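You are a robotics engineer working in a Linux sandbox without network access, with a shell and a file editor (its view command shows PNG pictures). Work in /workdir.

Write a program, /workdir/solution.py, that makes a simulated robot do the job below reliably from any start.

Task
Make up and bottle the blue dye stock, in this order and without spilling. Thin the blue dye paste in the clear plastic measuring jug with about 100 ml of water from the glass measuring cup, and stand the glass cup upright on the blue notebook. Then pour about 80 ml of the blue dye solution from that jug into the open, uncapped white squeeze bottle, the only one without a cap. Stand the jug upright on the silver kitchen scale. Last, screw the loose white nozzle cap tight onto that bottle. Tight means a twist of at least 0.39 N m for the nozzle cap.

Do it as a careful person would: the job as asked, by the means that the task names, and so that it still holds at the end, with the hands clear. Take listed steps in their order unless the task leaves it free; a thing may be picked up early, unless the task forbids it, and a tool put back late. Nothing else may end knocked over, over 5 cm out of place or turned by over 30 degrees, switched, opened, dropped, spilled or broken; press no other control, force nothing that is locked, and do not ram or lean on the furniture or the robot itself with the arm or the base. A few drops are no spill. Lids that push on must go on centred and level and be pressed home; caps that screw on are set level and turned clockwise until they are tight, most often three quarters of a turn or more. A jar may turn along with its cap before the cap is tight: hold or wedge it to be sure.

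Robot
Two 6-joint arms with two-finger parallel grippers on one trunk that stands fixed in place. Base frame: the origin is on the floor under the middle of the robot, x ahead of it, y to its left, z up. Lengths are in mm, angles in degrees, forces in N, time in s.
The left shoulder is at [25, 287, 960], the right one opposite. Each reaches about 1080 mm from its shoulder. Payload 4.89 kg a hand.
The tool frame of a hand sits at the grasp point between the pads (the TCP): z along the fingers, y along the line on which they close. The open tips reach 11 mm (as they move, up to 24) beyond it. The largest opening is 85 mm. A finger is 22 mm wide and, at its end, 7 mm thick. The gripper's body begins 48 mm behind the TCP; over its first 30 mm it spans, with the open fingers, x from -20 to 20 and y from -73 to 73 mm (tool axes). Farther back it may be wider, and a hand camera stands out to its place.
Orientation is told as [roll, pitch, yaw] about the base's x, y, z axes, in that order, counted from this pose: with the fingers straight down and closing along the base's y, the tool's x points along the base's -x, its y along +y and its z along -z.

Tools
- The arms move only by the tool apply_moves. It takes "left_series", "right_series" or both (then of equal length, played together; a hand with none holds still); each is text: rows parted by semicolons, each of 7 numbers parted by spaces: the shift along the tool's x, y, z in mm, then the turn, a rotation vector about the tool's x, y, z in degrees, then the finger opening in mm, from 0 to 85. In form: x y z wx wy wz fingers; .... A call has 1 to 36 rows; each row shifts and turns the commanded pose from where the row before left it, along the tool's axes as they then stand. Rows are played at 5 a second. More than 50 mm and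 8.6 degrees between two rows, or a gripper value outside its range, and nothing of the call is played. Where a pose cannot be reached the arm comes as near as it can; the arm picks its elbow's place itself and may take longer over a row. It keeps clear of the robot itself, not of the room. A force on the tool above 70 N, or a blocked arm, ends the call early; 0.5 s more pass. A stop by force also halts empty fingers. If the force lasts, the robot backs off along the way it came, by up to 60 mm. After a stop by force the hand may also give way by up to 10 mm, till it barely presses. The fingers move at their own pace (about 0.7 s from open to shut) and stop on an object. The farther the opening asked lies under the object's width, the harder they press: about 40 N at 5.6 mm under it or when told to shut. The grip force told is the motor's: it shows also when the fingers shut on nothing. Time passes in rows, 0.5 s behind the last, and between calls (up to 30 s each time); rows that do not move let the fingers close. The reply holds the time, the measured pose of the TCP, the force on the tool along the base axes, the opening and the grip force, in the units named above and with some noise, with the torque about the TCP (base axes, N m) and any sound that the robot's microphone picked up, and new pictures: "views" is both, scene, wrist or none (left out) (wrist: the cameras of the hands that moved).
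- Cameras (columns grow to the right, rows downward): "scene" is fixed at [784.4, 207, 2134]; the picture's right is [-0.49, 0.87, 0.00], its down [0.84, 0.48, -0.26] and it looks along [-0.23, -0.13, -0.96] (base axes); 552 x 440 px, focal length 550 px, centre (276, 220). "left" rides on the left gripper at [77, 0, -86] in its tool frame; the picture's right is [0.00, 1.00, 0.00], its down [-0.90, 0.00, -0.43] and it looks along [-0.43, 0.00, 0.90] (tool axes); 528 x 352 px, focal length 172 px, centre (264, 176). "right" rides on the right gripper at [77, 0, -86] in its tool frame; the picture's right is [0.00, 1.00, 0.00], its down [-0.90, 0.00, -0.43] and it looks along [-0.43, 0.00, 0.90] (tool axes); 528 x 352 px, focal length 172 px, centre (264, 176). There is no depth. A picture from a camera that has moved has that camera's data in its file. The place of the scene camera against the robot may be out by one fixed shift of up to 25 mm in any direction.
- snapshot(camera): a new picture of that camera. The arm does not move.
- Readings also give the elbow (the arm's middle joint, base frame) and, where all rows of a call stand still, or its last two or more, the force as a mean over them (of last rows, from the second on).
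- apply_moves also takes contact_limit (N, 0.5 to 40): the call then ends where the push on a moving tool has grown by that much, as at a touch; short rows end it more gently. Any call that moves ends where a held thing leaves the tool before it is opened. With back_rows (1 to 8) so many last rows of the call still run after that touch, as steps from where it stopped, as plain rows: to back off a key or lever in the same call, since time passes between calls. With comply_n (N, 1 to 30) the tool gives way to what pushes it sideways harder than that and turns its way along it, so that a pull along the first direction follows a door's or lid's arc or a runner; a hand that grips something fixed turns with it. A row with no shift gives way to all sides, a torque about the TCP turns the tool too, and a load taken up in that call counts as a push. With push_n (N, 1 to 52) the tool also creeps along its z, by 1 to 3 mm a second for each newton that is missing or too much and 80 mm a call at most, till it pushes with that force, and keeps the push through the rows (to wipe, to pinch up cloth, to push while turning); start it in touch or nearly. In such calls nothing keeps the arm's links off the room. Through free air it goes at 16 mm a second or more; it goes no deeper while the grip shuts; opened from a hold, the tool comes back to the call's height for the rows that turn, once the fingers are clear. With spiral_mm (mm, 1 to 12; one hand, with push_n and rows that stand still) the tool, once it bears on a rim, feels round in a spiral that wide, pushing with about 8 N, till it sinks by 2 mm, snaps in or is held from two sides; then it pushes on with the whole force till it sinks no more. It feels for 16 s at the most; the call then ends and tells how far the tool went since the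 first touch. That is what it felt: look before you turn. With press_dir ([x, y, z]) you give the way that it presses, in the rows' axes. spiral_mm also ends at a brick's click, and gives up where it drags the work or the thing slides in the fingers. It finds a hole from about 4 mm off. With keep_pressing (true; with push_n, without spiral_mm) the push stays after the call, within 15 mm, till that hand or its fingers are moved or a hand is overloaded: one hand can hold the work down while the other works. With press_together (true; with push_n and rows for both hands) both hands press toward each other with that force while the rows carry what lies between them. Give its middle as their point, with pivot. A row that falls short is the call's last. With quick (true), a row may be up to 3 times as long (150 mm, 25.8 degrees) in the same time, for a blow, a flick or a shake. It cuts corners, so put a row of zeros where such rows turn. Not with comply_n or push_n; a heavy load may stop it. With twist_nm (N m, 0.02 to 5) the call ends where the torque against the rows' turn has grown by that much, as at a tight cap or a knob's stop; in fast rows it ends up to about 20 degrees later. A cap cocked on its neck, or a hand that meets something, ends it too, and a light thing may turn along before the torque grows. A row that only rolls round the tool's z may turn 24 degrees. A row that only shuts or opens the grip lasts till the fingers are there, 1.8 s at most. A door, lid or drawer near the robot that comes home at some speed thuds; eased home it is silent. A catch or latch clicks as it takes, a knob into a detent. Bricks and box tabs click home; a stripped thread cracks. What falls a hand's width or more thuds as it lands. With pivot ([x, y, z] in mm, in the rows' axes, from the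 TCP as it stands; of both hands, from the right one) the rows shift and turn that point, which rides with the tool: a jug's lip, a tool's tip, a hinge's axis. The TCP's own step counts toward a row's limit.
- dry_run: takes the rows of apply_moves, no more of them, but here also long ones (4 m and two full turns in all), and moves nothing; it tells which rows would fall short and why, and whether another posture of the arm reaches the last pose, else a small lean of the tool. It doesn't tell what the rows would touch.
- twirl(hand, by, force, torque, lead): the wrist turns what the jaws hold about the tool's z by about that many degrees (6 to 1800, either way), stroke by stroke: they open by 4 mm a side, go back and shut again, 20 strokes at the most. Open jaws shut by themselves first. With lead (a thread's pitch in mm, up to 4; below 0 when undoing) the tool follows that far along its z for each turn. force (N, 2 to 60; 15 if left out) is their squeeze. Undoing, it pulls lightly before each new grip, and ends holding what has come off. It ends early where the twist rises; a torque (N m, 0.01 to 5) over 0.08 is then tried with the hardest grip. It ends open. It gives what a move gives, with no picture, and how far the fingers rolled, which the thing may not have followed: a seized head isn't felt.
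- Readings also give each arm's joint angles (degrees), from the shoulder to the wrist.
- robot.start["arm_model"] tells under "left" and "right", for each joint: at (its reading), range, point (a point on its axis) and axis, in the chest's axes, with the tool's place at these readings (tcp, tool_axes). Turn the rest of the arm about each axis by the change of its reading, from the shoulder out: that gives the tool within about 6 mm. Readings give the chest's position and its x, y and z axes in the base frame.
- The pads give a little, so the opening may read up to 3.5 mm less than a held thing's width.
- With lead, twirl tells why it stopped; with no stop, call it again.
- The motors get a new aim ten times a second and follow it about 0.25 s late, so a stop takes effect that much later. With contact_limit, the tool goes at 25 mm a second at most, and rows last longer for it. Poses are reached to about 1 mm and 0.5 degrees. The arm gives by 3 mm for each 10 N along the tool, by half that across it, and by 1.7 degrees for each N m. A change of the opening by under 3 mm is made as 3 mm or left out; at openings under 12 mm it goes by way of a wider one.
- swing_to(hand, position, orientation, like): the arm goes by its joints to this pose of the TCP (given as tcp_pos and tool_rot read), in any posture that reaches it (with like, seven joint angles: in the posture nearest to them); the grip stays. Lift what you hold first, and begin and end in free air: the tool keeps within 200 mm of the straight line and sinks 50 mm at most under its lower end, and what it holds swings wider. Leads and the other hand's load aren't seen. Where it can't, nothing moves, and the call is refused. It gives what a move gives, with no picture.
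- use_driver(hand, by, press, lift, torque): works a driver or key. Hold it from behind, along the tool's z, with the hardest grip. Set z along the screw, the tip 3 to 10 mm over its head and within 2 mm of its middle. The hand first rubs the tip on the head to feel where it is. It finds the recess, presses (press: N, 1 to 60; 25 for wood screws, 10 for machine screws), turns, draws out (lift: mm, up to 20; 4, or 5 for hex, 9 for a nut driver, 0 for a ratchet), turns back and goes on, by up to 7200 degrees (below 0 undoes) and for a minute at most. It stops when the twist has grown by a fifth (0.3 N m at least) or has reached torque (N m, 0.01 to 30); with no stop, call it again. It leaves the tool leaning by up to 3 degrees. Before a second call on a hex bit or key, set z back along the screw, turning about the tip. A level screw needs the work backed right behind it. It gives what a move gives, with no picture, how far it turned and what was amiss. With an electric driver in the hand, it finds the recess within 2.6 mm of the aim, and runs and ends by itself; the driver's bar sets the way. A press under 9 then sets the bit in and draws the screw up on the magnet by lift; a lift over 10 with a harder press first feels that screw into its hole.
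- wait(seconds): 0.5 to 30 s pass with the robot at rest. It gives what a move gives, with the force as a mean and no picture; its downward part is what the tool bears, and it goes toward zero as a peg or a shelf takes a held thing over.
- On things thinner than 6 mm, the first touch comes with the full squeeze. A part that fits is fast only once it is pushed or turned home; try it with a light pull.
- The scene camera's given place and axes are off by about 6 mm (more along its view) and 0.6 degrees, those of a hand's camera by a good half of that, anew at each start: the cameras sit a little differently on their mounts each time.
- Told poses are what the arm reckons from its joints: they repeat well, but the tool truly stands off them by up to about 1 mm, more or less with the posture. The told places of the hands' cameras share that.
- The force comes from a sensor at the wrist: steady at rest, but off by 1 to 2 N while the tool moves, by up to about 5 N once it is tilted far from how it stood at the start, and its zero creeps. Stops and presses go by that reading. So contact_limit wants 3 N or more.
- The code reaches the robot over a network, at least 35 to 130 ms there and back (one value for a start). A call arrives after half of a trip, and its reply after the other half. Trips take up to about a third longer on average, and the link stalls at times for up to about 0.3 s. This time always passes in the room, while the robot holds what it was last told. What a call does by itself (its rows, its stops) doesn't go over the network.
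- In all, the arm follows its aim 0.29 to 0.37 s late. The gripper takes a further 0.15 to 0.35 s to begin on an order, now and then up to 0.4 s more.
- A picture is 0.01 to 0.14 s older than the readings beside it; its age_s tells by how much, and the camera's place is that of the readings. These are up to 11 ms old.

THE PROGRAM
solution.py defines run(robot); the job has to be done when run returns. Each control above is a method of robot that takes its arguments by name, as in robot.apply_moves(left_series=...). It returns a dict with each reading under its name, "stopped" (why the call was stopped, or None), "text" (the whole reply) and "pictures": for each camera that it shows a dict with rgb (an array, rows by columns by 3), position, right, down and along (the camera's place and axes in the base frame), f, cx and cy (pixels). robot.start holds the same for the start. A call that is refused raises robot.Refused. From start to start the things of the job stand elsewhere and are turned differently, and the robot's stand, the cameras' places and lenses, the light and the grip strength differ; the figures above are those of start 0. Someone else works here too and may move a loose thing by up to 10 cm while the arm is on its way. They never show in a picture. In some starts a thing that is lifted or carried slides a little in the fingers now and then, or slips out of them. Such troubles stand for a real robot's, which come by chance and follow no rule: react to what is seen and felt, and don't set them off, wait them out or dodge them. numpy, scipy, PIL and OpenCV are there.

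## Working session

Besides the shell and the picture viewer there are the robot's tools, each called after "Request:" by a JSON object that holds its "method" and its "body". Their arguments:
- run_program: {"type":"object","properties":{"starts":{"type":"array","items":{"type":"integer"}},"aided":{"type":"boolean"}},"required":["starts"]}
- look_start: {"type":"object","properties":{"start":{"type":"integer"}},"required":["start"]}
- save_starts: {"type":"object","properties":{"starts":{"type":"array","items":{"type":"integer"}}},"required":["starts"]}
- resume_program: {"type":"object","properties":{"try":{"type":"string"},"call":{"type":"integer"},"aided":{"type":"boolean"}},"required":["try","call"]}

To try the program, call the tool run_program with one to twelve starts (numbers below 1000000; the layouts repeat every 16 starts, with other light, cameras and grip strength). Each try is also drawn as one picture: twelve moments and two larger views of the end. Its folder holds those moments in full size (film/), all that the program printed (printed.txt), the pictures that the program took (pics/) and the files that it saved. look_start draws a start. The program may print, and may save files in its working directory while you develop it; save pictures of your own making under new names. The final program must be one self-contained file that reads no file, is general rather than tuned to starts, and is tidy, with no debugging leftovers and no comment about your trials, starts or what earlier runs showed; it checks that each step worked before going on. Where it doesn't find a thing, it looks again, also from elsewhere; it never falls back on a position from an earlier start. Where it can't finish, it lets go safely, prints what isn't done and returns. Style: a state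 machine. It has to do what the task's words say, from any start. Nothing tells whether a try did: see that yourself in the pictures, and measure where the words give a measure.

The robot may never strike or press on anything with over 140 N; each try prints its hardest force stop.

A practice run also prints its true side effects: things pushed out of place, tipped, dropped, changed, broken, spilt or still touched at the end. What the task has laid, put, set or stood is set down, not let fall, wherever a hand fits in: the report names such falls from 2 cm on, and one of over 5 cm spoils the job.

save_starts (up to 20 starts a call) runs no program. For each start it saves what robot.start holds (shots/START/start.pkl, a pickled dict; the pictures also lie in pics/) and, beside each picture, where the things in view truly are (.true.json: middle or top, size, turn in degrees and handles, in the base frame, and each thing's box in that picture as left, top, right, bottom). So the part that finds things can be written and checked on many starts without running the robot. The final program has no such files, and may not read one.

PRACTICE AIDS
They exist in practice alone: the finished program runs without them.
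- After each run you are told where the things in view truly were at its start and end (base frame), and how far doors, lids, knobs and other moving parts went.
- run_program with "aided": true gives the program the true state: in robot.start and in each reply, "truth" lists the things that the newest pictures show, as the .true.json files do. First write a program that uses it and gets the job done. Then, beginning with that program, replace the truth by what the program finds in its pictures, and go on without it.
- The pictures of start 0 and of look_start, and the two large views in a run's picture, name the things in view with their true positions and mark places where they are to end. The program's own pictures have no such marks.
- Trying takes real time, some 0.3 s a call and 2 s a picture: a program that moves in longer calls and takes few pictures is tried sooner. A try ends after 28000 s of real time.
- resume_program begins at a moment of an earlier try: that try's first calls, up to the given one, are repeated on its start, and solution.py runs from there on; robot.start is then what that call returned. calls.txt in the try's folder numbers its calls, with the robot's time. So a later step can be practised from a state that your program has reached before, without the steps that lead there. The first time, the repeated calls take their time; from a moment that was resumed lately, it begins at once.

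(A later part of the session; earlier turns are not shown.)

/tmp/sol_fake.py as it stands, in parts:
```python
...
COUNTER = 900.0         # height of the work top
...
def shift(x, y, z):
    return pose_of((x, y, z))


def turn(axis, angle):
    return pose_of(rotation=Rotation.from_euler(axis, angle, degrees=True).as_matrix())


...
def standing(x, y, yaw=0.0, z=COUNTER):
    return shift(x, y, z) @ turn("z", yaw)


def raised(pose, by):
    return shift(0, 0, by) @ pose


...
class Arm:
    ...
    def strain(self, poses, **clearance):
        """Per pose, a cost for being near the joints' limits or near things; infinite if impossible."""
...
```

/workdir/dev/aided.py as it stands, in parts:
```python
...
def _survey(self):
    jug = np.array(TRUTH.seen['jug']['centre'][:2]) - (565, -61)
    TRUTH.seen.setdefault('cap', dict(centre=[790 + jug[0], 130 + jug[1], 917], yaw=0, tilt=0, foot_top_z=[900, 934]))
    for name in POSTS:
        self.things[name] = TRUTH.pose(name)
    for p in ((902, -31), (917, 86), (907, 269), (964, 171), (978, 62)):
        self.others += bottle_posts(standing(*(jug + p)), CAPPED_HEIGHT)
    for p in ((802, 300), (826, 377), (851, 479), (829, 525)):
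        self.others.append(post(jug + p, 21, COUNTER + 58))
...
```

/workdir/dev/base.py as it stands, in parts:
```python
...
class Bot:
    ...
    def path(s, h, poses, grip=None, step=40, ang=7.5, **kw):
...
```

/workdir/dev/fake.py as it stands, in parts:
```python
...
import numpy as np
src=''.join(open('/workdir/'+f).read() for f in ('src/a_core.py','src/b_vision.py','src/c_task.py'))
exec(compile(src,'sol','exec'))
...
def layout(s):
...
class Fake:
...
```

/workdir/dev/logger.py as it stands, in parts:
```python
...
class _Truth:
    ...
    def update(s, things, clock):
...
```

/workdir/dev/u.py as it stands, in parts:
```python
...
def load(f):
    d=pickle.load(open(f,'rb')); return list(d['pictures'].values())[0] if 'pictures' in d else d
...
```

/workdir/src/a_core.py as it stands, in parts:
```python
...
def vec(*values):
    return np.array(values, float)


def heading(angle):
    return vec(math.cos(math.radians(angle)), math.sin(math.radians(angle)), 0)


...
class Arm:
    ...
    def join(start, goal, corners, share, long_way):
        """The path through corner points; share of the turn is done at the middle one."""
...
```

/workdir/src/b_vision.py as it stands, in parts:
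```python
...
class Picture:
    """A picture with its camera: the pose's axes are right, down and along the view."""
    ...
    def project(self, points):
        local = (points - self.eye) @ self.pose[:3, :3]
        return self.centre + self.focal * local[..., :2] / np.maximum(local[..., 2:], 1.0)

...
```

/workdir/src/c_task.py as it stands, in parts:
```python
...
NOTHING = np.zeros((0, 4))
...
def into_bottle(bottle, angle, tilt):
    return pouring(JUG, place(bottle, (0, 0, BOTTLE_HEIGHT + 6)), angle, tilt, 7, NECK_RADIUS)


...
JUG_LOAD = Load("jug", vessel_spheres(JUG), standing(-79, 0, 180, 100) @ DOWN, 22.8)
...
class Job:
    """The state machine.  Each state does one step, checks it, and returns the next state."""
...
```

Request:
{"method": "run_program", "body": {"starts": [1,17,23,26,31,32,33,39,42,47], "aided": true}}

```text
start 1: the program ran to its end; ended at 130 s after 65 calls; force stops 0; side effects: none; picture: runs/008_start1/film.png
truly, at the start (base frame, mm): glass measuring cup middle [695.0, 223.0, 943.0], turned 52.0 degrees; plastic measuring jug middle [565.0, -111.0, 956.0], turned -149.0 degrees; notebook middle [624.0, 473.0, 906.0], turned 87.0 degrees; squeeze bottle middle [707.0, 78.0, 981.0], turned -23.0 degrees; kitchen scale pan top [648.0, -410.0, 918.0], turned -90.0 degrees; blue-handled spoon middle [562.0, 105.0, 906.0], turned 73.0 degrees
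truly, at the end (base frame, mm): glass measuring cup middle [631.0, 470.0, 956.0], turned 88.0 degrees; plastic measuring jug middle [606.0, -93.0, 956.0], turned -150.0 degrees; notebook middle [624.0, 473.0, 906.0], turned 87.0 degrees; squeeze bottle middle [707.0, 78.0, 981.0], turned -23.0 degrees; kitchen scale pan top [648.0, -410.0, 918.0], turned -90.0 degrees; dye jar lid middle [802.0, 250.0, 951.0], turned -34.0 degrees; spoon ring middle [654.0, -56.0, 912.0], turned to -1.6 degrees (shut -40.0, open 40.0); dye jar middle [802.0, 250.0, 927.0], turned -34.0 degrees; eighth-teaspoon measure middle [704.0, -39.0, 903.0], turned to -0.2 degrees (shut -70.0, open 70.0); teaspoon measure middle [632.0, -35.0, 902.0], turned 96.0 degrees; nozzle cap middle [907.0, 219.0, 1068.0], turned -90.0 degrees; half-teaspoon measure middle [711.0, -113.0, 902.0], turned 40.0 degrees; ringed tablespoon measure middle [599.0, -54.0, 905.0], turned 165.0 degrees; nozzle cap middle [790.0, 80.0, 917.0], turned -90.0 degrees; squeeze bottle middle [907.0, 219.0, 981.0], turned -90.0 degrees; dye jar lid middle [826.0, 327.0, 951.0], turned -26.0 degrees
truly, parts that move: eighth-teaspoon measure turns from -70 (shut) to 70 (open) degrees: -0 at the start, -0.2 to -0 on the way, -0.2 at the end; kitchen scale tare button slides from 0 (shut) to 2 (open) mm: -0 at the start, -0 to -0 on the way, -0 at the end; near side box flap turns from -178 (shut) to 20 (open) degrees: 0 at the start, 0 to 0 on the way, 0 at the end; spoon ring turns from -40 (shut) to 40 (open) degrees: -0 at the start, -1.6 to -0 on the way, -1.6 at the end
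CRASH

start 17: the program ran to its end; ended at 332 s after 139 calls; force stops 0; side effects: none; picture: runs/008_start17/film.png
truly, at the start (base frame, mm): glass measuring cup middle [695.0, 223.0, 943.0], turned 52.0 degrees; plastic measuring jug middle [565.0, -111.0, 956.0], turned -149.0 degrees; notebook middle [624.0, 473.0, 906.0], turned 87.0 degrees; squeeze bottle middle [707.0, 78.0, 981.0], turned -23.0 degrees; kitchen scale pan top [648.0, -410.0, 918.0], turned -90.0 degrees; blue-handled spoon middle [562.0, 105.0, 906.0], turned 73.0 degrees; ringed tablespoon measure middle [598.0, -56.0, 905.0], turned 166.0 degrees
truly, at the end (base frame, mm): glass measuring cup middle [627.0, 462.0, 956.0], turned 90.0 degrees; plastic measuring jug middle [662.0, -417.0, 974.0], turned 150.0 degrees; notebook middle [624.0, 473.0, 906.0], turned 87.0 degrees; squeeze bottle middle [707.0, 77.0, 981.0], turned -33.0 degrees; kitchen scale pan top [648.0, -410.0, 918.0], turned -90.0 degrees; kitchen scale tare button middle [544.0, -465.0, 919.0], slid to -0.0 (shut 0.0, open 2.0); kitchen scale middle [630.0, -410.0, 909.0], turned -90.0 degrees
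truly, parts that move: eighth-teaspoon measure turns from -70 (shut) to 70 (open) degrees: -0 at the start, -0 to -0 on the way, -0 at the end; kitchen scale tare button slides from 0 (shut) to 2 (open) mm: -0 at the start, -0 to -0 on the way, -0 at the end; near side box flap turns from -178 (shut) to 20 (open) degrees: 0 at the start, 0 to 0 on the way, 0 at the end; upper box flap turns from -30 (shut) to 168 (open) degrees: 0 at the start, 0 to 0 on the way, 0 at the end; spoon ring turns from -40 (shut) to 40 (open) degrees: -0 at the start, -0.1 to -0 on the way, -0.1 at the end

start 23: the program ran to its end; ended at 154 s after 67 calls; force stops 0; side effects: ring spoons was pushed out of place; picture: runs/008_start23/film.png
truly, at the start (base frame, mm): glass measuring cup middle [741.0, 159.0, 943.0], turned -112.0 degrees; plastic measuring jug middle [615.0, -161.0, 956.0], turned -149.0 degrees; notebook middle [680.0, 380.0, 906.0], turned -90.0 degrees; squeeze bottle middle [721.0, 25.0, 981.0], turned 7.0 degrees; kitchen scale pan top [698.0, -460.0, 918.0], turned -90.0 degrees
truly, at the end (base frame, mm): glass measuring cup middle [677.0, 368.0, 956.0], turned 120.0 degrees; plastic measuring jug middle [704.0, -135.0, 959.0], turned -109.0 degrees; notebook middle [680.0, 380.0, 906.0], turned -90.0 degrees; squeeze bottle middle [717.0, 36.0, 981.0], turned 9.0 degrees; kitchen scale pan top [698.0, -460.0, 918.0], turned -90.0 degrees; dye jar lid middle [852.0, 200.0, 951.0], turned -34.0 degrees; dye jar middle [852.0, 200.0, 927.0], turned -34.0 degrees; spoon ring middle [711.0, -76.0, 913.0], turned to 1.8 degrees (shut -40.0, open 40.0); eighth-teaspoon measure middle [763.0, -73.0, 903.0], turned to 4.2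 degrees (shut -70.0, open 70.0); half-teaspoon measure middle [761.0, -163.0, 902.0], turned 40.0 degrees; teaspoon measure middle [671.0, -79.0, 902.0], turned 91.0 degrees; nozzle cap middle [840.0, 30.0, 917.0], turned -90.0 degrees; ringed tablespoon measure middle [660.0, -54.0, 905.0], turned 145.0 degrees; dye jar lid middle [876.0, 277.0, 951.0], turned -26.0 degrees; nozzle cap middle [957.0, 169.0, 1068.0], turned -90.0 degrees; nozzle tip cover middle [952.0, -131.0, 1080.0], turned -168.0 degrees
truly, parts that move: eighth-teaspoon measure turns from -70 (shut) to 70 (open) degrees: -0 at the start, -0 to 4.2 on the way, 4.2 at the end; kitchen scale tare button slides from 0 (shut) to 2 (open) mm: -0 at the start, -0 to -0 on the way, -0 at the end; near side box flap turns from -178 (shut) to 20 (open) degrees: 0 at the start, 0 to 0 on the way, 0 at the end; spoon ring turns from -40 (shut) to 40 (open) degrees: -0.1 at the start, -0.1 to 2 on the way, 1.8 at the end
CRASH

start 26: the program ran to its end; ended at 369 s after 140 calls; force stops 0; side effects: none; picture: runs/008_start26/film.png
truly, at the start (base frame, mm): glass measuring cup middle [654.0, 324.0, 943.0], turned -18.0 degrees; plastic measuring jug middle [565.0, -61.0, 956.0], turned -149.0 degrees; notebook middle [588.0, 584.0, 906.0], turned -177.0 degrees; squeeze bottle middle [720.0, 86.0, 981.0], turned -109.0 degrees; kitchen scale pan top [648.0, -360.0, 918.0], turned -90.0 degrees; blue-handled spoon middle [562.0, 155.0, 906.0], turned 73.0 degrees; ringed tablespoon measure middle [598.0, -6.0, 905.0], turned 166.0 degrees
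truly, at the end (base frame, mm): glass measuring cup middle [579.0, 593.0, 956.0], turned -45.0 degrees; plastic measuring jug middle [665.0, -359.0, 974.0], turned -180.0 degrees; notebook middle [588.0, 584.0, 906.0], turned -177.0 degrees; squeeze bottle middle [716.0, 84.0, 981.0], turned -117.0 degrees; kitchen scale pan top [648.0, -360.0, 918.0], turned -90.0 degrees; kitchen scale tare button middle [544.0, -415.0, 919.0], slid to -0.0 (shut 0.0, open 2.0); kitchen scale middle [630.0, -360.0, 909.0], turned -90.0 degrees; blue-handled spoon middle [562.0, 155.0, 906.0], turned 73.0 degrees
truly, parts that move: eighth-teaspoon measure turns from -70 (shut) to 70 (open) degrees: -0 at the start, -0 to -0 on the way, 0 at the end; kitchen scale tare button slides from 0 (shut) to 2 (open) mm: -0 at the start, -0 to -0 on the way, -0 at the end; near side box flap turns from -178 (shut) to 20 (open) degrees: 0 at the start, 0 to 0 on the way, 0 at the end; spoon ring turns from -40 (shut) to 40 (open) degrees: -0 at the start, -0.5 to -0 on the way, -0.5 at the end; far side box flap turns from -20 (shut) to 185 (open) degrees: -0 at the start, -0 to -0 on the way, -0 at the end

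start 31: the program ran to its end; ended at 324 s after 138 calls; force stops 0; side effects: none; picture: runs/008_start31/film.png
truly, at the start (base frame, mm): glass measuring cup middle [726.0, 159.0, 943.0], turned 96.0 degrees; plastic measuring jug middle [615.0, -111.0, 956.0], turned -149.0 degrees; notebook middle [680.0, 430.0, 906.0], turned -90.0 degrees; squeeze bottle middle [759.0, 16.0, 981.0], turned -13.0 degrees; kitchen scale pan top [698.0, -410.0, 918.0], turned -90.0 degrees; ringed tablespoon measure middle [648.0, -56.0, 905.0], turned 166.0 degrees
truly, at the end (base frame, mm): glass measuring cup middle [689.0, 419.0, 956.0], turned 135.0 degrees; plastic measuring jug middle [717.0, -410.0, 974.0], turned -180.0 degrees; notebook middle [680.0, 430.0, 906.0], turned -90.0 degrees; squeeze bottle middle [759.0, 16.0, 981.0], turned -13.0 degrees; kitchen scale pan top [698.0, -410.0, 918.0], turned -90.0 degrees; kitchen scale tare button middle [594.0, -465.0, 919.0], slid to -0.0 (shut 0.0, open 2.0); kitchen scale middle [680.0, -410.0, 909.0], turned -90.0 degrees
truly, parts that move: eighth-teaspoon measure turns from -70 (shut) to 70 (open) degrees: -0 at the start, -0 to -0 on the way, -0 at the end; kitchen scale tare button slides from 0 (shut) to 2 (open) mm: -0 at the start, -0 to -0 on the way, -0 at the end; near side box flap turns from -178 (shut) to 20 (open) degrees: 0 at the start, 0 to 0 on the way, 0 at the end; spoon ring turns from -40 (shut) to 40 (open) degrees: -0 at the start, -0.1 to -0 on the way, -0.1 at the end

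start 32: the program ran to its end; ended at 357 s after 138 calls; force stops 0; side effects: none; picture: runs/008_start32/film.png
truly, at the start (base frame, mm): glass measuring cup middle [675.0, 286.0, 943.0], turned -177.0 degrees; plastic measuring jug middle [565.0, -61.0, 956.0], turned -149.0 degrees; notebook middle [606.0, 467.0, 906.0], turned 51.0 degrees; squeeze bottle middle [718.0, 93.0, 981.0], turned -86.0 degrees; kitchen scale pan top [648.0, -360.0, 918.0], turned -90.0 degrees; blue-handled spoon middle [562.0, 155.0, 906.0], turned 73.0 degrees; ringed tablespoon measure middle [598.0, -6.0, 905.0], turned 166.0 degrees
truly, at the end (base frame, mm): glass measuring cup middle [600.0, 477.0, 956.0], turned -61.0 degrees; plastic measuring jug middle [668.0, -360.0, 974.0], turned 180.0 degrees; notebook middle [606.0, 467.0, 906.0], turned 51.0 degrees; squeeze bottle middle [718.0, 93.0, 981.0], turned -86.0 degrees; kitchen scale pan top [648.0, -360.0, 918.0], turned -90.0 degrees; kitchen scale tare button middle [544.0, -415.0, 919.0], slid to -0.0 (shut 0.0, open 2.0); kitchen scale middle [630.0, -360.0, 909.0], turned -90.0 degrees; blue-handled spoon middle [562.0, 155.0, 906.0], turned 73.0 degrees
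truly, parts that move: eighth-teaspoon measure turns from -70 (shut) to 70 (open) degrees: -0 at the start, -0 to -0 on the way, -0 at the end; kitchen scale tare button slides from 0 (shut) to 2 (open) mm: -0 at the start, -0 to -0 on the way, -0 at the end; near side box flap turns from -178 (shut) to 20 (open) degrees: 0 at the start, 0 to 0 on the way, 0 at the end; spoon ring turns from -40 (shut) to 40 (open) degrees: -0 at the start, -0.1 to -0 on the way, -0.1 at the end

start 33: the program ran to its end; ended at 309 s after 138 calls; force stops 0; side effects: none; picture: runs/008_start33/film.png
truly, at the start (base frame, mm): glass measuring cup middle [695.0, 223.0, 943.0], turned 52.0 degrees; plastic measuring jug middle [565.0, -111.0, 956.0], turned -149.0 degrees; notebook middle [624.0, 473.0, 906.0], turned 87.0 degrees; squeeze bottle middle [707.0, 78.0, 981.0], turned -23.0 degrees; kitchen scale pan top [648.0, -410.0, 918.0], turned -90.0 degrees; blue-handled spoon middle [562.0, 105.0, 906.0], turned 73.0 degrees
truly, at the end (base frame, mm): glass measuring cup middle [624.0, 459.0, 956.0], turned 90.0 degrees; plastic measuring jug middle [663.0, -418.0, 974.0], turned 150.0 degrees; notebook middle [624.0, 473.0, 906.0], turned 87.0 degrees; squeeze bottle middle [706.0, 76.0, 981.0], turned -34.0 degrees; kitchen scale tare button middle [544.0, -465.0, 919.0], slid to -0.0 (shut 0.0, open 2.0); kitchen scale middle [630.0, -410.0, 909.0], turned -90.0 degrees
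truly, parts that move: eighth-teaspoon measure turns from -70 (shut) to 70 (open) degrees: -0 at the start, -0 to -0 on the way, -0 at the end; kitchen scale tare button slides from 0 (shut) to 2 (open) mm: -0 at the start, -0 to -0 on the way, -0 at the end; near side box flap turns from -178 (shut) to 20 (open) degrees: 0 at the start, 0 to 0 on the way, 0 at the end; spoon ring turns from -40 (shut) to 40 (open) degrees: -0 at the start, -0.1 to -0 on the way, -0.1 at the end

start 39: the program ran to its end; ended at 326 s after 142 calls; force stops 0; side effects: none; picture: runs/008_start39/film.png
truly, at the start (base frame, mm): glass measuring cup middle [741.0, 159.0, 943.0], turned -112.0 degrees; plastic measuring jug middle [615.0, -161.0, 956.0], turned -149.0 degrees; notebook middle [680.0, 380.0, 906.0], turned -90.0 degrees; squeeze bottle middle [721.0, 25.0, 981.0], turned 7.0 degrees; kitchen scale pan top [698.0, -460.0, 918.0], turned -90.0 degrees; ringed tablespoon measure middle [648.0, -106.0, 905.0], turned 166.0 degrees
truly, at the end (base frame, mm): glass measuring cup middle [686.0, 370.0, 956.0], turned 120.0 degrees; plastic measuring jug middle [717.0, -473.0, 974.0], turned 149.0 degrees; notebook middle [680.0, 380.0, 906.0], turned -90.0 degrees; squeeze bottle middle [721.0, 24.0, 981.0], turned 7.0 degrees; kitchen scale pan top [698.0, -460.0, 918.0], turned -90.0 degrees; kitchen scale tare button middle [594.0, -515.0, 919.0], slid to -0.0 (shut 0.0, open 2.0); kitchen scale middle [680.0, -460.0, 909.0], turned -90.0 degrees
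truly, parts that move: eighth-teaspoon measure turns from -70 (shut) to 70 (open) degrees: -0 at the start, -0 to -0 on the way, -0 at the end; kitchen scale tare button slides from 0 (shut) to 2 (open) mm: -0 at the start, -0 to -0 on the way, -0 at the end; near side box flap turns from -178 (shut) to 20 (open) degrees: 0 at the start, 0 to 0 on the way, 0 at the end; spoon ring turns from -40 (shut) to 40 (open) degrees: -0.1 at the start, -0.1 to -0.1 on the way, -0.1 at the end

start 42: the program ran to its end; ended at 364 s after 138 calls; force stops 0; side effects: none; picture: runs/008_start42/film.png
truly, at the start (base frame, mm): glass measuring cup middle [654.0, 324.0, 943.0], turned -18.0 degrees; plastic measuring jug middle [565.0, -61.0, 956.0], turned -149.0 degrees; notebook middle [588.0, 584.0, 906.0], turned -177.0 degrees; squeeze bottle middle [720.0, 86.0, 981.0], turned -109.0 degrees; kitchen scale pan top [648.0, -360.0, 918.0], turned -90.0 degrees; ringed tablespoon measure middle [598.0, -6.0, 905.0], turned 166.0 degrees
truly, at the end (base frame, mm): glass measuring cup middle [578.0, 594.0, 956.0], turned -45.0 degrees; plastic measuring jug middle [666.0, -360.0, 974.0], turned -180.0 degrees; notebook middle [588.0, 584.0, 906.0], turned -177.0 degrees; squeeze bottle middle [719.0, 85.0, 981.0], turned -116.0 degrees; kitchen scale tare button middle [544.0, -415.0, 919.0], slid to -0.0 (shut 0.0, open 2.0); kitchen scale middle [630.0, -360.0, 909.0], turned -90.0 degrees; blue-handled spoon middle [562.0, 155.0, 906.0], turned 73.0 degrees
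truly, parts that move: eighth-teaspoon measure turns from -70 (shut) to 70 (open) degrees: -0 at the start, -0 to -0 on the way, -0 at the end; kitchen scale tare button slides from 0 (shut) to 2 (open) mm: -0 at the start, -0 to -0 on the way, -0 at the end; near side box flap turns from -178 (shut) to 20 (open) degrees: 0 at the start, 0 to 0 on the way, 0 at the end; spoon ring turns from -40 (shut) to 40 (open) degrees: -0 at the start, -0.1 to -0 on the way, -0.1 at the end; far side box flap turns from -20 (shut) to 185 (open) degrees: -0 at the start, -0 to -0 on the way, -0 at the end

start 47: the program ran to its end; ended at 363 s after 141 calls; force stops 0; side effects: none; picture: runs/008_start47/film.png
truly, at the start (base frame, mm): glass measuring cup middle [726.0, 159.0, 943.0], turned 96.0 degrees; plastic measuring jug middle [615.0, -111.0, 956.0], turned -149.0 degrees; notebook middle [680.0, 430.0, 906.0], turned -90.0 degrees; squeeze bottle middle [759.0, 16.0, 981.0], turned -13.0 degrees; kitchen scale pan top [698.0, -410.0, 918.0], turned -90.0 degrees; blue-handled spoon middle [612.0, 105.0, 906.0], turned 73.0 degrees
truly, at the end (base frame, mm): glass measuring cup middle [689.0, 420.0, 956.0], turned 135.0 degrees; plastic measuring jug middle [719.0, -410.0, 974.0], turned -180.0 degrees; notebook middle [680.0, 430.0, 906.0], turned -90.0 degrees; squeeze bottle middle [760.0, 16.0, 981.0], turned -11.0 degrees; kitchen scale pan top [698.0, -410.0, 918.0], turned -90.0 degrees; kitchen scale tare button middle [594.0, -465.0, 919.0], slid to -0.0 (shut 0.0, open 2.0); kitchen scale middle [680.0, -410.0, 909.0], turned -90.0 degrees
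truly, parts that move: eighth-teaspoon measure turns from -70 (shut) to 70 (open) degrees: -0 at the start, -0 to -0 on the way, -0 at the end; kitchen scale tare button slides from 0 (shut) to 2 (open) mm: -0 at the start, -0 to -0 on the way, -0 at the end; near side box flap turns from -178 (shut) to 20 (open) degrees: 0 at the start, 0 to 0 on the way, 0 at the end; spoon ring turns from -40 (shut) to 40 (open) degrees: -0 at the start, -0.1 to -0 on the way, -0.1 at the end
```

```bash
cd /workdir; for s in 1 17 23 26 31 32 33 39 42 47; do echo "--- $s $(grep -m1 grip runs/008_start$s/log.txt)"; grep "HELD\|MOVED\|TROUBLE\|now\|left the tool\|Error\|spot\|sound\|thud" runs/008_start$s/log.txt | cut -c1-190 | sed 's/np.float64//g'; done; tail -8 runs/008_start1/log.txt | cut -c1-150
```

```text
--- 1   grip (78.3, 33.1) (85.2, 0.0)
  HELD call 15 cup err [ 1.6 -3.4 -6.   0.2] tilt 9.8 z 1061.5 w 78.0 F [-0.8 -0.2 -3.4] [(0.09), (-0.13), (0.0)]
  HELD call 38 cup err [ 4.  -3.3 -7.7 -5. ] tilt 22.0 z 1020.8 w 78.0 F [-0.7  0.3 -2.4] [(0.0), (-0.15), (0.0)]
  HELD call 40 cup err [  5.7  -3.5 -11.6  -1.4] tilt 6.4 z 1028.9 w 78.3 F [-0.7  0.  -2.5] [(0.02), (-0.08), (0.0)]
  HELD call 41 cup err [  6.5  -3.4 -11.1   7.6] tilt 0.4 z 956.1 w 78.3 F [-0.6  0.2 -2.7] [(-0.03), (-0.06), (-0.01)]
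  call 44 stand_cup/set_down/move/follow/play stopped in row 4 (left hand): the force on the tool changed by as much as was asked; the commanded pose now li [] [623.5 472.8 994. ] [ 608.1 -2
  MOVED call 46 stand_cup/set_down/move/follow/play cup [628. 469. 957.   3.] -> [631. 470. 956.   0.] 88.0
  HELD call 64 jug err [ 25.2   4.1 -60.3  -5.6] tilt 5.6 z 961.1 w 6.0 F [0.6 0.1 0.1] [(-0.01), (0.07), (-0.02)]
  call 64 pour_dye/travel/follow/play stopped in row 6 (right hand): the held thing left the tool; the commanded pose is now the measured one [] [ 736.9  188.5 1056.8] [ 672.3  -55.3 1068.3]
TROUBLE pour_dye the jug slipped out of the right hand
    self.cell.picture(arm); arm.grip(85); arm.move(raised(arm.pose, 40)); self.cell.picture(arm); self.things[name] = TRUTH.pose(name); log('  now', TRUTH.seen[name])
IndexError: list index out of range
--- 17   grip (78.5, 40.9) (85.2, 0.1)
  HELD call 40 cup err [ 1.3 -1.3 -0.8 -1.9] tilt 6.9 z 1027.6 w 78.5 F [-0.4 -0.8 -3.6] [(0.13), (-0.09), (-0.01)]
  HELD call 41 cup err [ 0.4 -1.  -1.3  2.6] tilt 0.4 z 958.4 w 78.5 F [-0.6 -0.5 -2.9] [(0.1), (-0.09), (-0.01)]
  call 44 stand_cup/set_down/move/follow/play stopped in row 10 (left hand): the force on the tool changed by as much as was asked; the commanded pose now l [] [623.8 472.8 982.9] [ 606.8 -2
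  HELD call 85 jug err [ 2.4 -0.7 -1.9  0.9] tilt 64.1 z 1079.8 w 22.8 F [-2.7  0.1 -2.2] [(0.0), (-0.2), (0.0)]
  call 100 stand_jug/set_down/move/follow/play stopped in row 11 (right hand): the force on the tool changed by as much as was asked; the commanded pose now  [] [ 737.2  189.6 1056.8] [ 716.
  call 129 seat_cap/move/follow/play stopped in row 18 (left hand): the force on the tool changed by as much as was asked; the commanded pose now l [] [ 706.3   77.8 1079.5] [707.4  77.9 985
--- 23   grip (78.5, 28.0) (85.3, 0.0)
  HELD call 16 cup err [ 0.3  2.3 -1.8  0.2] tilt 4.8 z 1061.8 w 78.5 F [-0.3  0.2 -4.4] [(-0.05), (-0.05), (-0.02)]
  MOVED call 16 pour_water/travel/follow/play bottle [721.  25. 981.   0.] -> [717.  36. 981.   0.] 9.0
  HELD call 43 cup err [ 3.3  3.6 -9.3  4.7] tilt 0.3 z 957.3 w 77.9 F [-0.2  0.1 -3. ] [(-0.01), (-0.04), (0.01)]
  call 46 stand_cup/set_down/move/follow/play stopped in row 5 (left hand): the force on the tool changed by as much as was asked; the commanded pose now li [] [680.  379.5 991.7] [ 451.1 -1
  MOVED call 48 stand_cup/set_down/move/follow/play cup [680. 369. 957.   3.] -> [677. 368. 956.   0.] 120.0
  spot bottle 11.7
  HELD call 66 jug err [  9.3  24.4 -77.1  -3.9] tilt 6.9 z 979.0 w 5.1 F [-0.4 -0.4  0.2] [(0.04), (-0.08), (-0.01)]
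  call 66 pour_dye/travel/follow/play stopped in row 8 (right hand): the held thing left the tool; the commanded pose is now the measured one [] [ 747.2  146.9 1055.9] [ 744.5  -90.7 1087.8]
TROUBLE pour_dye the jug slipped out of the right hand
    self.cell.picture(arm); arm.grip(85); arm.move(raised(arm.pose, 40)); self.cell.picture(arm); self.things[name] = TRUTH.pose(name); log('  now', TRUTH.seen[name])
IndexError: list index out of range
--- 26   grip (78.5, 24.9) (85.1, 0.0)
  call 45 stand_cup/set_down/move/follow/play stopped in row 13 (left hand): the force on the tool changed by as much as was asked; the commanded pose now l [] [588.5 584.  980.7] [ 606.3 -1
  call 99 stand_jug/set_down/move/follow/play stopped in row 12 (right hand): the force on the tool changed by as much as was asked; the commanded pose now  [] [ 665.9  179.6 1068.4] [ 726.5
  call 129 seat_cap/move/follow/play stopped in row 18 (left hand): the force on the tool changed by as much as was asked; the commanded pose now l [] [ 720.1   85.2 1080. ] [720.7  85.1 985
  MOVED call 132 tighten_cap bottle [720.  86. 981.   0.] -> [717.  84. 981.   1.] -117.0
  MOVED call 132 tighten_cap cap [ 720.   85. 1070.    0.] -> [7.180e+02 8.400e+01 1.068e+03 1.000e+00] 143.0
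--- 31   grip (78.4, 25.6) (85.2, 0.1)
  call 45 stand_cup/set_down/move/follow/play stopped in row 11 (left hand): the force on the tool changed by as much as was asked; the commanded pose now l [] [679.8 429.4 982.6] [ 424.5  -
  call 99 stand_jug/set_down/move/follow/play stopped in row 11 (right hand): the force on the tool changed by as much as was asked; the commanded pose now  [] [ 649.4   98.  1084.7] [ 777.6
  call 128 seat_cap/move/follow/play stopped in row 20 (left hand): the force on the tool changed by as much as was asked; the commanded pose now l [] [ 759.1   16.1 1079.1] [759.5  16.4 986
  MOVED call 131 clear_hands/grip/play cap [ 759.   15. 1071.    0.] -> [7.600e+02 1.200e+01 1.071e+03 1.000e+00] 91.0
  MOVED call 133 clear_hands/move/follow/play cap [7.600e+02 1.200e+01 1.071e+03 1.000e+00] -> [ 759.   16. 1071.    0.] 91.0
--- 32   grip (78.7, 37.2) (85.1, 0.2)
  call 42 stand_cup/set_down/move/follow/play stopped in row 11 (left hand): the force on the tool changed by as much as was asked; the commanded pose now l [] [605.9 466.7 981.7] [ 607.8 -1
  HELD call 95 jug err [-0.4  0.5 -3.9  2.6] tilt 0.4 z 964.0 w 22.7 F [ 1.1  0.3 -1.5] [(-0.06), (0.09), (0.0)]
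  call 98 stand_jug/set_down/move/follow/play stopped in row 10 (right hand): the force on the tool changed by as much as was asked; the commanded pose now  [] [ 664.8  186.7 1067.6] [ 727.3
  call 127 seat_cap/move/follow/play stopped in row 19 (left hand): the force on the tool changed by as much as was asked; the commanded pose now l [] [ 718.5   92.4 1079.9] [718.4  92.7 985
--- 33   grip (78.4, 42.0) (85.3, 0.0)
  call 43 stand_cup/set_down/move/follow/play stopped in row 11 (left hand): the force on the tool changed by as much as was asked; the commanded pose now l [] [624.3 473.1 981.1] [ 607.5 -2
  call 98 stand_jug/set_down/move/follow/play stopped in row 12 (right hand): the force on the tool changed by as much as was asked; the commanded pose now  [] [ 736.9  189.6 1056.1] [ 716.4
  call 128 seat_cap/move/follow/play stopped in row 19 (left hand): the force on the tool changed by as much as was asked; the commanded pose now l [] [ 707.6   78.  1079.8] [707.5  77.8 984
--- 39   grip (78.5, 24.2) (85.2, 0.0)
  call 46 stand_cup/set_down/move/follow/play stopped in row 11 (left hand): the force on the tool changed by as much as was asked; the commanded pose now l [] [679.3 380.4 981.7] [ 448.  -1
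  HELD call 96 jug err [-0.7  0.6 -3.9  2.8] tilt 46.2 z 1042.8 w 22.8 F [-0.7 -0.2 -1.1] [(-0.02), (-0.1), (0.08)]
  HELD call 99 jug err [-1.3  0.6 -7.7  5.8] tilt 0.2 z 962.6 w 22.8 F [-0.1  0.2 -1. ] [(-0.07), (-0.07), (0.02)]
  call 102 stand_jug/set_down/move/follow/play stopped in row 6 (right hand): the force on the tool changed by as much as was asked; the commanded pose now l [] [ 751.4  135.9 1056.4] [ 766.
  call 132 seat_cap/move/follow/play stopped in row 14 (left hand): the force on the tool changed by as much as was asked; the commanded pose now l [] [ 721.    25.5 1085. ] [720.4  25.  985
--- 42   grip (78.5, 39.9) (85.1, 0.0)
  call 43 stand_cup/set_down/move/follow/play stopped in row 10 (left hand): the force on the tool changed by as much as was asked; the commanded pose now l [] [587.8 584.2 981.9] [ 607.6 -1
  call 99 stand_jug/set_down/move/follow/play stopped in row 12 (right hand): the force on the tool changed by as much as was asked; the commanded pose now  [] [ 666.5  179.7 1067.9] [ 726.9
  call 127 seat_cap/move/follow/play stopped in row 20 (left hand): the force on the tool changed by as much as was asked; the commanded pose now l [] [ 719.9   85.  1080.1] [720.2  85.4 985
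--- 47   grip (78.5, 25.7) (85.1, 0.0)
  call 45 stand_cup/set_down/move/follow/play stopped in row 12 (left hand): the force on the tool changed by as much as was asked; the commanded pose now l [] [681.  430.1 981.3] [ 422.8  -
  HELD call 65 jug err [-1.4 -0.4 -4.   3.4] tilt 37.6 z 1052.3 w 22.9 F [ 0.6 -1.4 -4.8] [(0.28), (-0.17), (0.08)]
  call 101 stand_jug/set_down/move/follow/play stopped in row 8 (right hand): the force on the tool changed by as much as was asked; the commanded pose now l [] [ 649.5   97.8 1085. ] [ 776.
  call 131 seat_cap/move/follow/play stopped in row 19 (left hand): the force on the tool changed by as much as was asked; the commanded pose now l [] [ 760.3   16.3 1080.1] [759.9  16.2 985
    shot = self.call("snapshot", camera=camera)["pictures"][camera]
           ~~~~~~~~~^^^^^^^^^^^^^^^^^^^^^^^^^^^
  File "solution.py", line 954, in _call2
    if st[0] != _N['state']: _N['state'] = st[0]; log('==', st[0], 'call', _N['call'], 't', self.readings['clock'], 'cpu', time.process_time())
       ~~^^^
IndexError: list index out of range

end cpu 15.0 calls 65 pics 22
```

```bash
cd /workdir && for s in 17 26 31 32 33 39 42 47; do echo "--- $s"; grep "twirl\|tighten_cap the" runs/008_start$s/log.txt | cut -c1-130;  grep grip runs/008_start$s/log.txt | sed -n '3,4p'; python3 - <<E
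import pickle,glob
f=sorted(glob.glob('runs/008_start$s/*.pkl'))[-1]; d=pickle.load(open(f,'rb')); t=d['truth']; print(t['cap']['centre'],t['cap']['tilt'],(t['cap']['yaw']-t['bottle']['yaw'])%360)
E
done; python3 - <<E
import pickle,glob
for s in (0,7,10,15,16):
    f=sorted(glob.glob(f'runs/007_start{s}/*.pkl'))[-1]; d=pickle.load(open(f,'rb')); t=d['truth']; print(t['cap']['centre'],t['cap']['tilt'],(t['cap']['yaw']-t['bottle']['yaw'])%360)
E
```

```text
--- 17
  call 131 tighten_cap the twist at the wrist rose to the torque asked for [] [ 705.8   76.9 1076.4] [707.6  77.7 985.9]
  twirl 435.0 7 [ 705.8   76.9 1076.4] [707.6  77.7 985.9]
  grip (37.9, 40.1) (85.2, 0.0)
  grip (37.7, 38.9) (50.4, 39.9)
[707.0, 77.0, 1068.0] 0 234.0
--- 26
  twirl 320.0 7 [ 719.    84.7 1078.5] [720.8  85.2 985.5]
  call 132 tighten_cap the twist at the wrist rose to the torque asked for [] [ 718.6   85.  1078.8] [720.8  85.1 985.7]
  twirl 123.0 4 [ 718.6   85.  1078.8] [720.8  85.1 985.7]
  grip (37.6, 19.3) (85.1, 0.0)
  grip (37.6, 20.0) (50.2, 19.1)
[716.0, 84.0, 1068.0] 0 260.0
--- 31
  call 130 tighten_cap the arm has no room for the strokes [] [ 757.9   15.  1077.9] [759.6  15.9 986.3]
  twirl 196.0 5 [ 757.9   15.  1077.9] [759.6  15.9 986.3]
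  grip (38.1, 19.8) (85.2, 0.2)
  grip (38.1, 20.4) (49.9, 20.5)
[759.0, 16.0, 1071.0] 0 104.0
--- 32
  twirl 432.0 7 [ 718.2   92.2 1077.3] [718.3  92.7 985.2]
  call 130 tighten_cap the twist at the wrist rose to the torque asked for [] [ 718.6   92.3 1076.9] [718.4  92.7 985.2]
  twirl 6.0 2 [ 718.6   92.3 1076.9] [718.4  92.7 985.2]
  grip (38.1, 36.8) (85.1, 0.1)
  grip (37.5, 35.9) (49.3, 37.2)
[718.0, 93.0, 1068.0] 0 232.0
--- 33
  call 130 tighten_cap the twist at the wrist rose to the torque asked for [] [ 708.    77.7 1077.3] [707.5  77.6 984.8]
  twirl 432.0 5 [ 708.    77.7 1077.3] [707.5  77.6 984.8]
  grip (37.9, 41.3) (85.3, 0.1)
  grip (37.9, 40.9) (50.4, 41.7)
[706.0, 76.0, 1068.0] 0 240.0
--- 39
  call 134 tighten_cap the grip shut on nothing [] [ 720.6   26.8 1090.1] [720.5  25.1 985.6]
  twirl 590.0 4 [ 720.6   26.8 1090.1] [720.5  25.1 985.6]
  grip (37.5, 23.8) (85.2, 0.1)
  grip (37.5, 25.1) (49.5, 23.9)
[721.0, 24.0, 1069.0] 0 334.0
--- 42
  twirl 320.0 7 [ 720.2   85.1 1079.7] [720.2  85.4 985.1]
  call 130 tighten_cap the twist at the wrist rose to the torque asked for [] [ 719.6   84.9 1079.1] [720.2  85.4 985.1]
  twirl 124.0 4 [ 719.6   84.9 1079.1] [720.2  85.4 985.1]
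  grip (37.6, 31.6) (85.1, 0.1)
  grip (37.6, 31.3) (50.2, 31.3)
[719.0, 85.0, 1068.0] 0 259.0
--- 47
  call 133 tighten_cap the grip shut on nothing [] [ 759.6   17.4 1089.2] [759.9  16.4 985.7]
  twirl 440.0 4 [ 759.6   17.4 1089.2] [759.9  16.4 985.7]
  grip (38.0, 25.1) (85.1, 0.1)
  grip (38.0, 25.7) (50.4, 25.7)
[760.0, 16.0, 1068.0] 0 221.0
[718.0, 93.0, 1068.0] 0 239.0
[720.0, 25.0, 1068.0] 0 113.0
[719.0, 85.0, 1068.0] 0 260.0
[758.0, 14.0, 1068.0] 0 207.0
[719.0, 93.0, 1068.0] 0 242.0
```

```bash
cd /workdir && cat > /tmp/feas.py <<'E'
import sys; sys.path.insert(0,'dev'); sys.argv=['x']
from fake import *
for s in range(16):
    T,O,off=layout(s); r=Fake(s); job=Job(r); c=job.cell; c.things.update(T); c.others+=O
    c.things['cup']=standing(*T['notebook'][:2,3],0,913)
    out=[]
    for hand,kind,G in [('left','top',JUG_LOAD.grasp),('right','top',JUG_LOAD.grasp)]+[('right',f'side{side}/{dip}',shift(-88,0,76)@turn('z',side)@turn('y',90+dip)@turn('z',180)@shift(0,0,-8)) for side in (-90,) for dip in (30,)]:
        arm=c.arms[hand]
        L=JUG_LOAD._replace(grasp=G)
        pick=arm.strain(np.array([T['jug']@G@shift(0,0,-b) for b in (0,30,60)]+[raised(T['jug']@G,85)]),opening=50,ignore=('jug',),avoid=NOTHING,floor=COUNTER).max()
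        A=np.arange(-180,180,10); row=''
        for a in A:
            P=np.array([into_bottle(T['bottle'],a,t)@G for t in (48,58,68,78)]+[raised(into_bottle(T['bottle'],a,42)@G,15)])
            k=arm.strain(P,load=L,ignore=('jug','bottle'),avoid=NOTHING).max()
            row+='.' if not np.isfinite(k) else str(min(9,int(k/10)))
        print(s,T['bottle'][:2,3].round(),hand[0],kind.ljust(10),'pick',str(round(pick,0)).ljust(5),row[:9],row[9:18],row[18:27],row[27:])
E
python3 /tmp/feas.py
```

```text
0 [718.  93.] l top        pick 0.0   110013.3. ......... .......13 .31000001
0 [718.  93.] r top        pick 0.0   110000000 2........ ......... ......101
0 [718.  93.] r side-90/30 pick 0.0   111...... ......... ......... 200000001
1 [707.  78.] l top        pick 0.0   00001..3. ......... ......12. .21000000
1 [707.  78.] r top        pick 0.0   000000000 2........ ......... ......100
1 [707.  78.] r side-90/30 pick 0.0   001...... ......... ......... 200000000
2 [740. 165.] l top        pick 0.0   4..922..2 ......... .......12 ..2000001
2 [740. 165.] r top        pick 0.0   ......... ......... ......... .........
2 [740. 165.] r side-90/30 pick 0.0   4........ ......... ......... 200000001
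3 [668. 205.] l top        pick inf   000002..2 11....... .....3211 3.3100000
3 [668. 205.] r top        pick 0.0   ......... ......... ......... .........
3 [668. 205.] r side-90/30 pick 0.0   003...... ......... ......... .10000000
4 [749. 115.] l top        pick 0.0   000012... ......... .......13 ..1000000
4 [749. 115.] r top        pick 0.0   ......... ......... ......... .........
4 [749. 115.] r side-90/30 pick 0.0   01....... ......... ......... 200000000
5 [727. 131.] l top        pick 0.0   001112... ......... .......12 ..2000000
5 [727. 131.] r top        pick 0.0   ..433223. ......... ......... .........
5 [727. 131.] r side-90/30 pick 0.0   00....... ......... ......... 200000000
6 [790. 142.] l top        pick 0.0   000002... ......... ........2 ..2000000
6 [790. 142.] r top        pick 0.0   ......... ......... ......... .........
6 [790. 142.] r side-90/30 pick 0.0   ......... ......... ......... 200000000
7 [721.  25.] l top        pick 4.0   00002.... ......... .......2. .20000000
7 [721.  25.] r top        pick 0.0   000000001 3.3...... ......... .....2100
7 [721.  25.] r side-90/30 pick 0.0   002...... ......... ......... 100000000
8 [755.  26.] l top        pick 0.0   00002.... ......... .......2. .20000000
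8 [755.  26.] r top        pick 0.0   000000001 3.3...... ......... .....2000
8 [755.  26.] r side-90/30 pick 0.0   002...... ......... ........3 100000000
9 [742.  96.] l top        pick 0.0   000013.3. ......... .......13 .31000000
9 [742.  96.] r top        pick 0.0   111100111 3........ ......... ........2
9 [742.  96.] r side-90/30 pick 0.0   00....... ......... ......... 200000000
10 [720.  86.] l top        pick 0.0   110013.3. ......... .......2. .31000001
10 [720.  86.] r top        pick 0.0   110000000 2........ ......... ......101
10 [720.  86.] r side-90/30 pick 0.0   111...... ......... ......... 200000001
11 [762.  67.] l top        pick 0.0   000013... ......... .......2. .21000000
11 [762.  67.] r top        pick 0.0   211000111 3........ ......... .......32
11 [762.  67.] r side-90/30 pick 0.0   00....... ......... ......... 100000000
12 [799.  54.] l top        pick 0.0   .....8... ......... ......... .38......
12 [799.  54.] r top        pick 0.0   ......... ......... ......... .........
12 [799.  54.] r side-90/30 pick 0.0   ......... ......... ........3 118......
13 [769.  96.] l top        pick 0.0   000013... ......... ........3 .31000000
13 [769.  96.] r top        pick 0.0   ......... ......... ......... .........
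13 [769.  96.] r side-90/30 pick 0.0   0........ ......... ......... 100000000
14 [728.  50.] l top        pick 0.0   21002.... ......... .......2. .20000012
14 [728.  50.] r top        pick 0.0   210000001 2........ ......... .....3112
14 [728.  50.] r side-90/30 pick 0.0   222...... ......... ......... 100000012
15 [759.  16.] l top        pick 0.0   00002.... ......... .......2. .20000000
15 [759.  16.] r top        pick 0.0   000000001 3.3...... ......... .....2000
15 [759.  16.] r side-90/30 pick 0.0   013...... ......... ........3 000000000
```

```bash
cd /workdir && cat > dev/mont.py <<'E'
import sys, pickle, numpy as np, cv2, glob
# usage: mont.py out cols scale crop(x0,y0,x1,y1 or -) files...
out, cols, sc, crop = sys.argv[1], int(sys.argv[2]), float(sys.argv[3]), sys.argv[4]
ims=[]
for f in sys.argv[5:]:
    if f.endswith('.pkl'):
        d=pickle.load(open(f,'rb')); p=d['pictures'] if 'pictures' in d else {'a':d.get('shot',d)}
        im=list(p.values())[0]['rgb'][:,:,::-1]
    else: im=cv2.imread(f)
    if crop!='-':
        x0,y0,x1,y1=map(int,crop.split(',')); im=im[y0:y1,x0:x1]
    im=cv2.resize(im,None,fx=sc,fy=sc,interpolation=cv2.INTER_CUBIC if sc>=1 else cv2.INTER_AREA)
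    cv2.putText(im,f.split('/')[-2].split('start')[-1]+':'+f.split('/')[-1][:-4][:22],(3,14),0,0.45,(0,255,255),1); ims.append(im)
H=max(i.shape[0] for i in ims);W=max(i.shape[1] for i in ims)
ims=[cv2.copyMakeBorder(i,0,H-i.shape[0],0,W-i.shape[1],0) for i in ims]
while len(ims)%cols: ims.append(np.zeros_like(ims[0]))
cv2.imwrite(out,np.vstack([np.hstack(ims[i:i+cols]) for i in range(0,len(ims),cols)]))
E
python3 dev/mont.py dev/a.png 4 1.5 144,120,384,320 runs/007_start{16,7,10}/{004,006,014,016}_left*.pkl runs/008_start1/{004,006,014,016}_left*.pkl
```

```text
(no output)
```

View /workdir/dev/a.png

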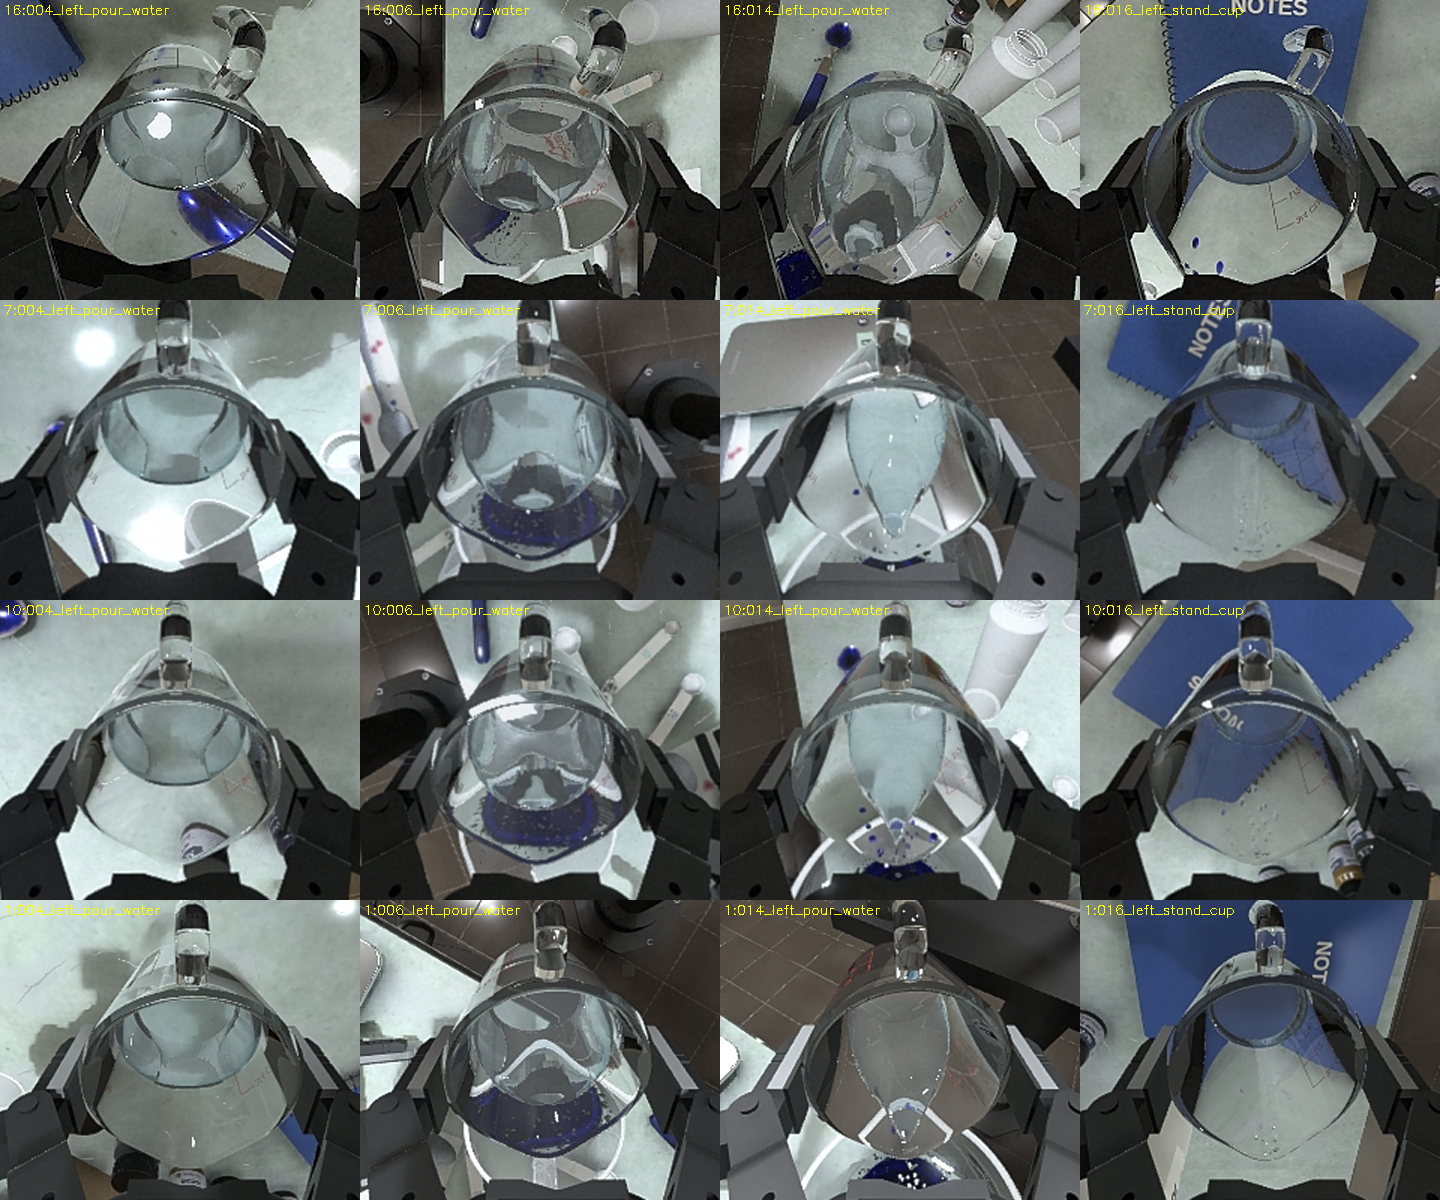

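```bash
cd /workdir && cat > dev/d.py <<'E'
import sys, pickle, glob, os
import numpy as np
np.set_printoptions(precision=1,suppress=True,linewidth=190)
exec(compile(''.join(open('/workdir/src/'+f).read() for f in ('a_core.py','b_vision.py','c_task.py')),'sol','exec'))
def rec(f):
    d=pickle.load(open(f,'rb')); d['pic']=Picture(d['shot'],d['pose']); d['tag']=f.split('/')[-2].replace('_start',':')[1:]+':'+f.split('/')[-1][:3]; return d
def true(d,n):
    t=d['truth'][n]
    if n=='scale': return standing(*t['top'][:2],t['yaw']+90)
    o={'cup':13.5,'jug':17.5}.get(n,0)*heading(t['yaw'])
    return standing(t['centre'][0]+o[0],t['centre'][1]+o[1],t['yaw'],t['foot_top_z'][0])
def flat(p,o,ex,ey,xr,yr,res,img=None):
    xs=np.arange(xr[0],xr[1],res); ys=np.arange(yr[1],yr[0],-res)
    uv=p.project(vec(*o)+xs[None,:,None]*vec(*ex)+ys[:,None,None]*vec(*ey)).astype(np.float32)
    return cv2.remap(np.ascontiguousarray(p.rgb[:,:,::-1]) if img is None else img,uv[...,0],uv[...,1],cv2.INTER_CUBIC).clip(0,255).astype(np.uint8)
def upright(p,o,xr,yr,res,img=None):
    v=o-p.eye; a=math.degrees(math.atan2(v[1],v[0])); return flat(p,o,heading(a-90),(0,0,1),xr,yr,res,img)
def label(im,t):
    im=np.ascontiguousarray(im if im.ndim==3 else np.dstack([im]*3)); cv2.putText(im,t,(2,11),0,0.38,(0,255,255),1); return im
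def tile(ims,cols,out='/workdir/dev/a.png'):
    H=max(i.shape[0] for i in ims);W=max(i.shape[1] for i in ims)
    ims=[cv2.copyMakeBorder(i,0,H-i.shape[0],0,W-i.shape[1],0) for i in ims]
    while len(ims)%cols: ims.append(np.zeros_like(ims[0]))
    cv2.imwrite(out,np.vstack([np.hstack(ims[i:i+cols]) for i in range(0,len(ims),cols)]))
def files(pat): return sorted(f for p in pat.split() for f in glob.glob('/workdir/runs/'+p))
E
python3 - <<'E'
import sys; sys.path.insert(0,'dev')
from d import *
ims=[]
for r in ('007_start0','007_start7','007_start10','007_start15','008_start47'):
    F=files(r+'/*left_pour_dye.pkl')
    for k in (0,2,7,9,10,11,12,13,14,15):
        d=rec(F[k]); ims.append(label(upright(d['pic'],true(d,'bottle')[:3,3],(-50,50),(-15,195),0.7),d['tag']))
tile(ims,10)
E
```

```text
(no output)
```

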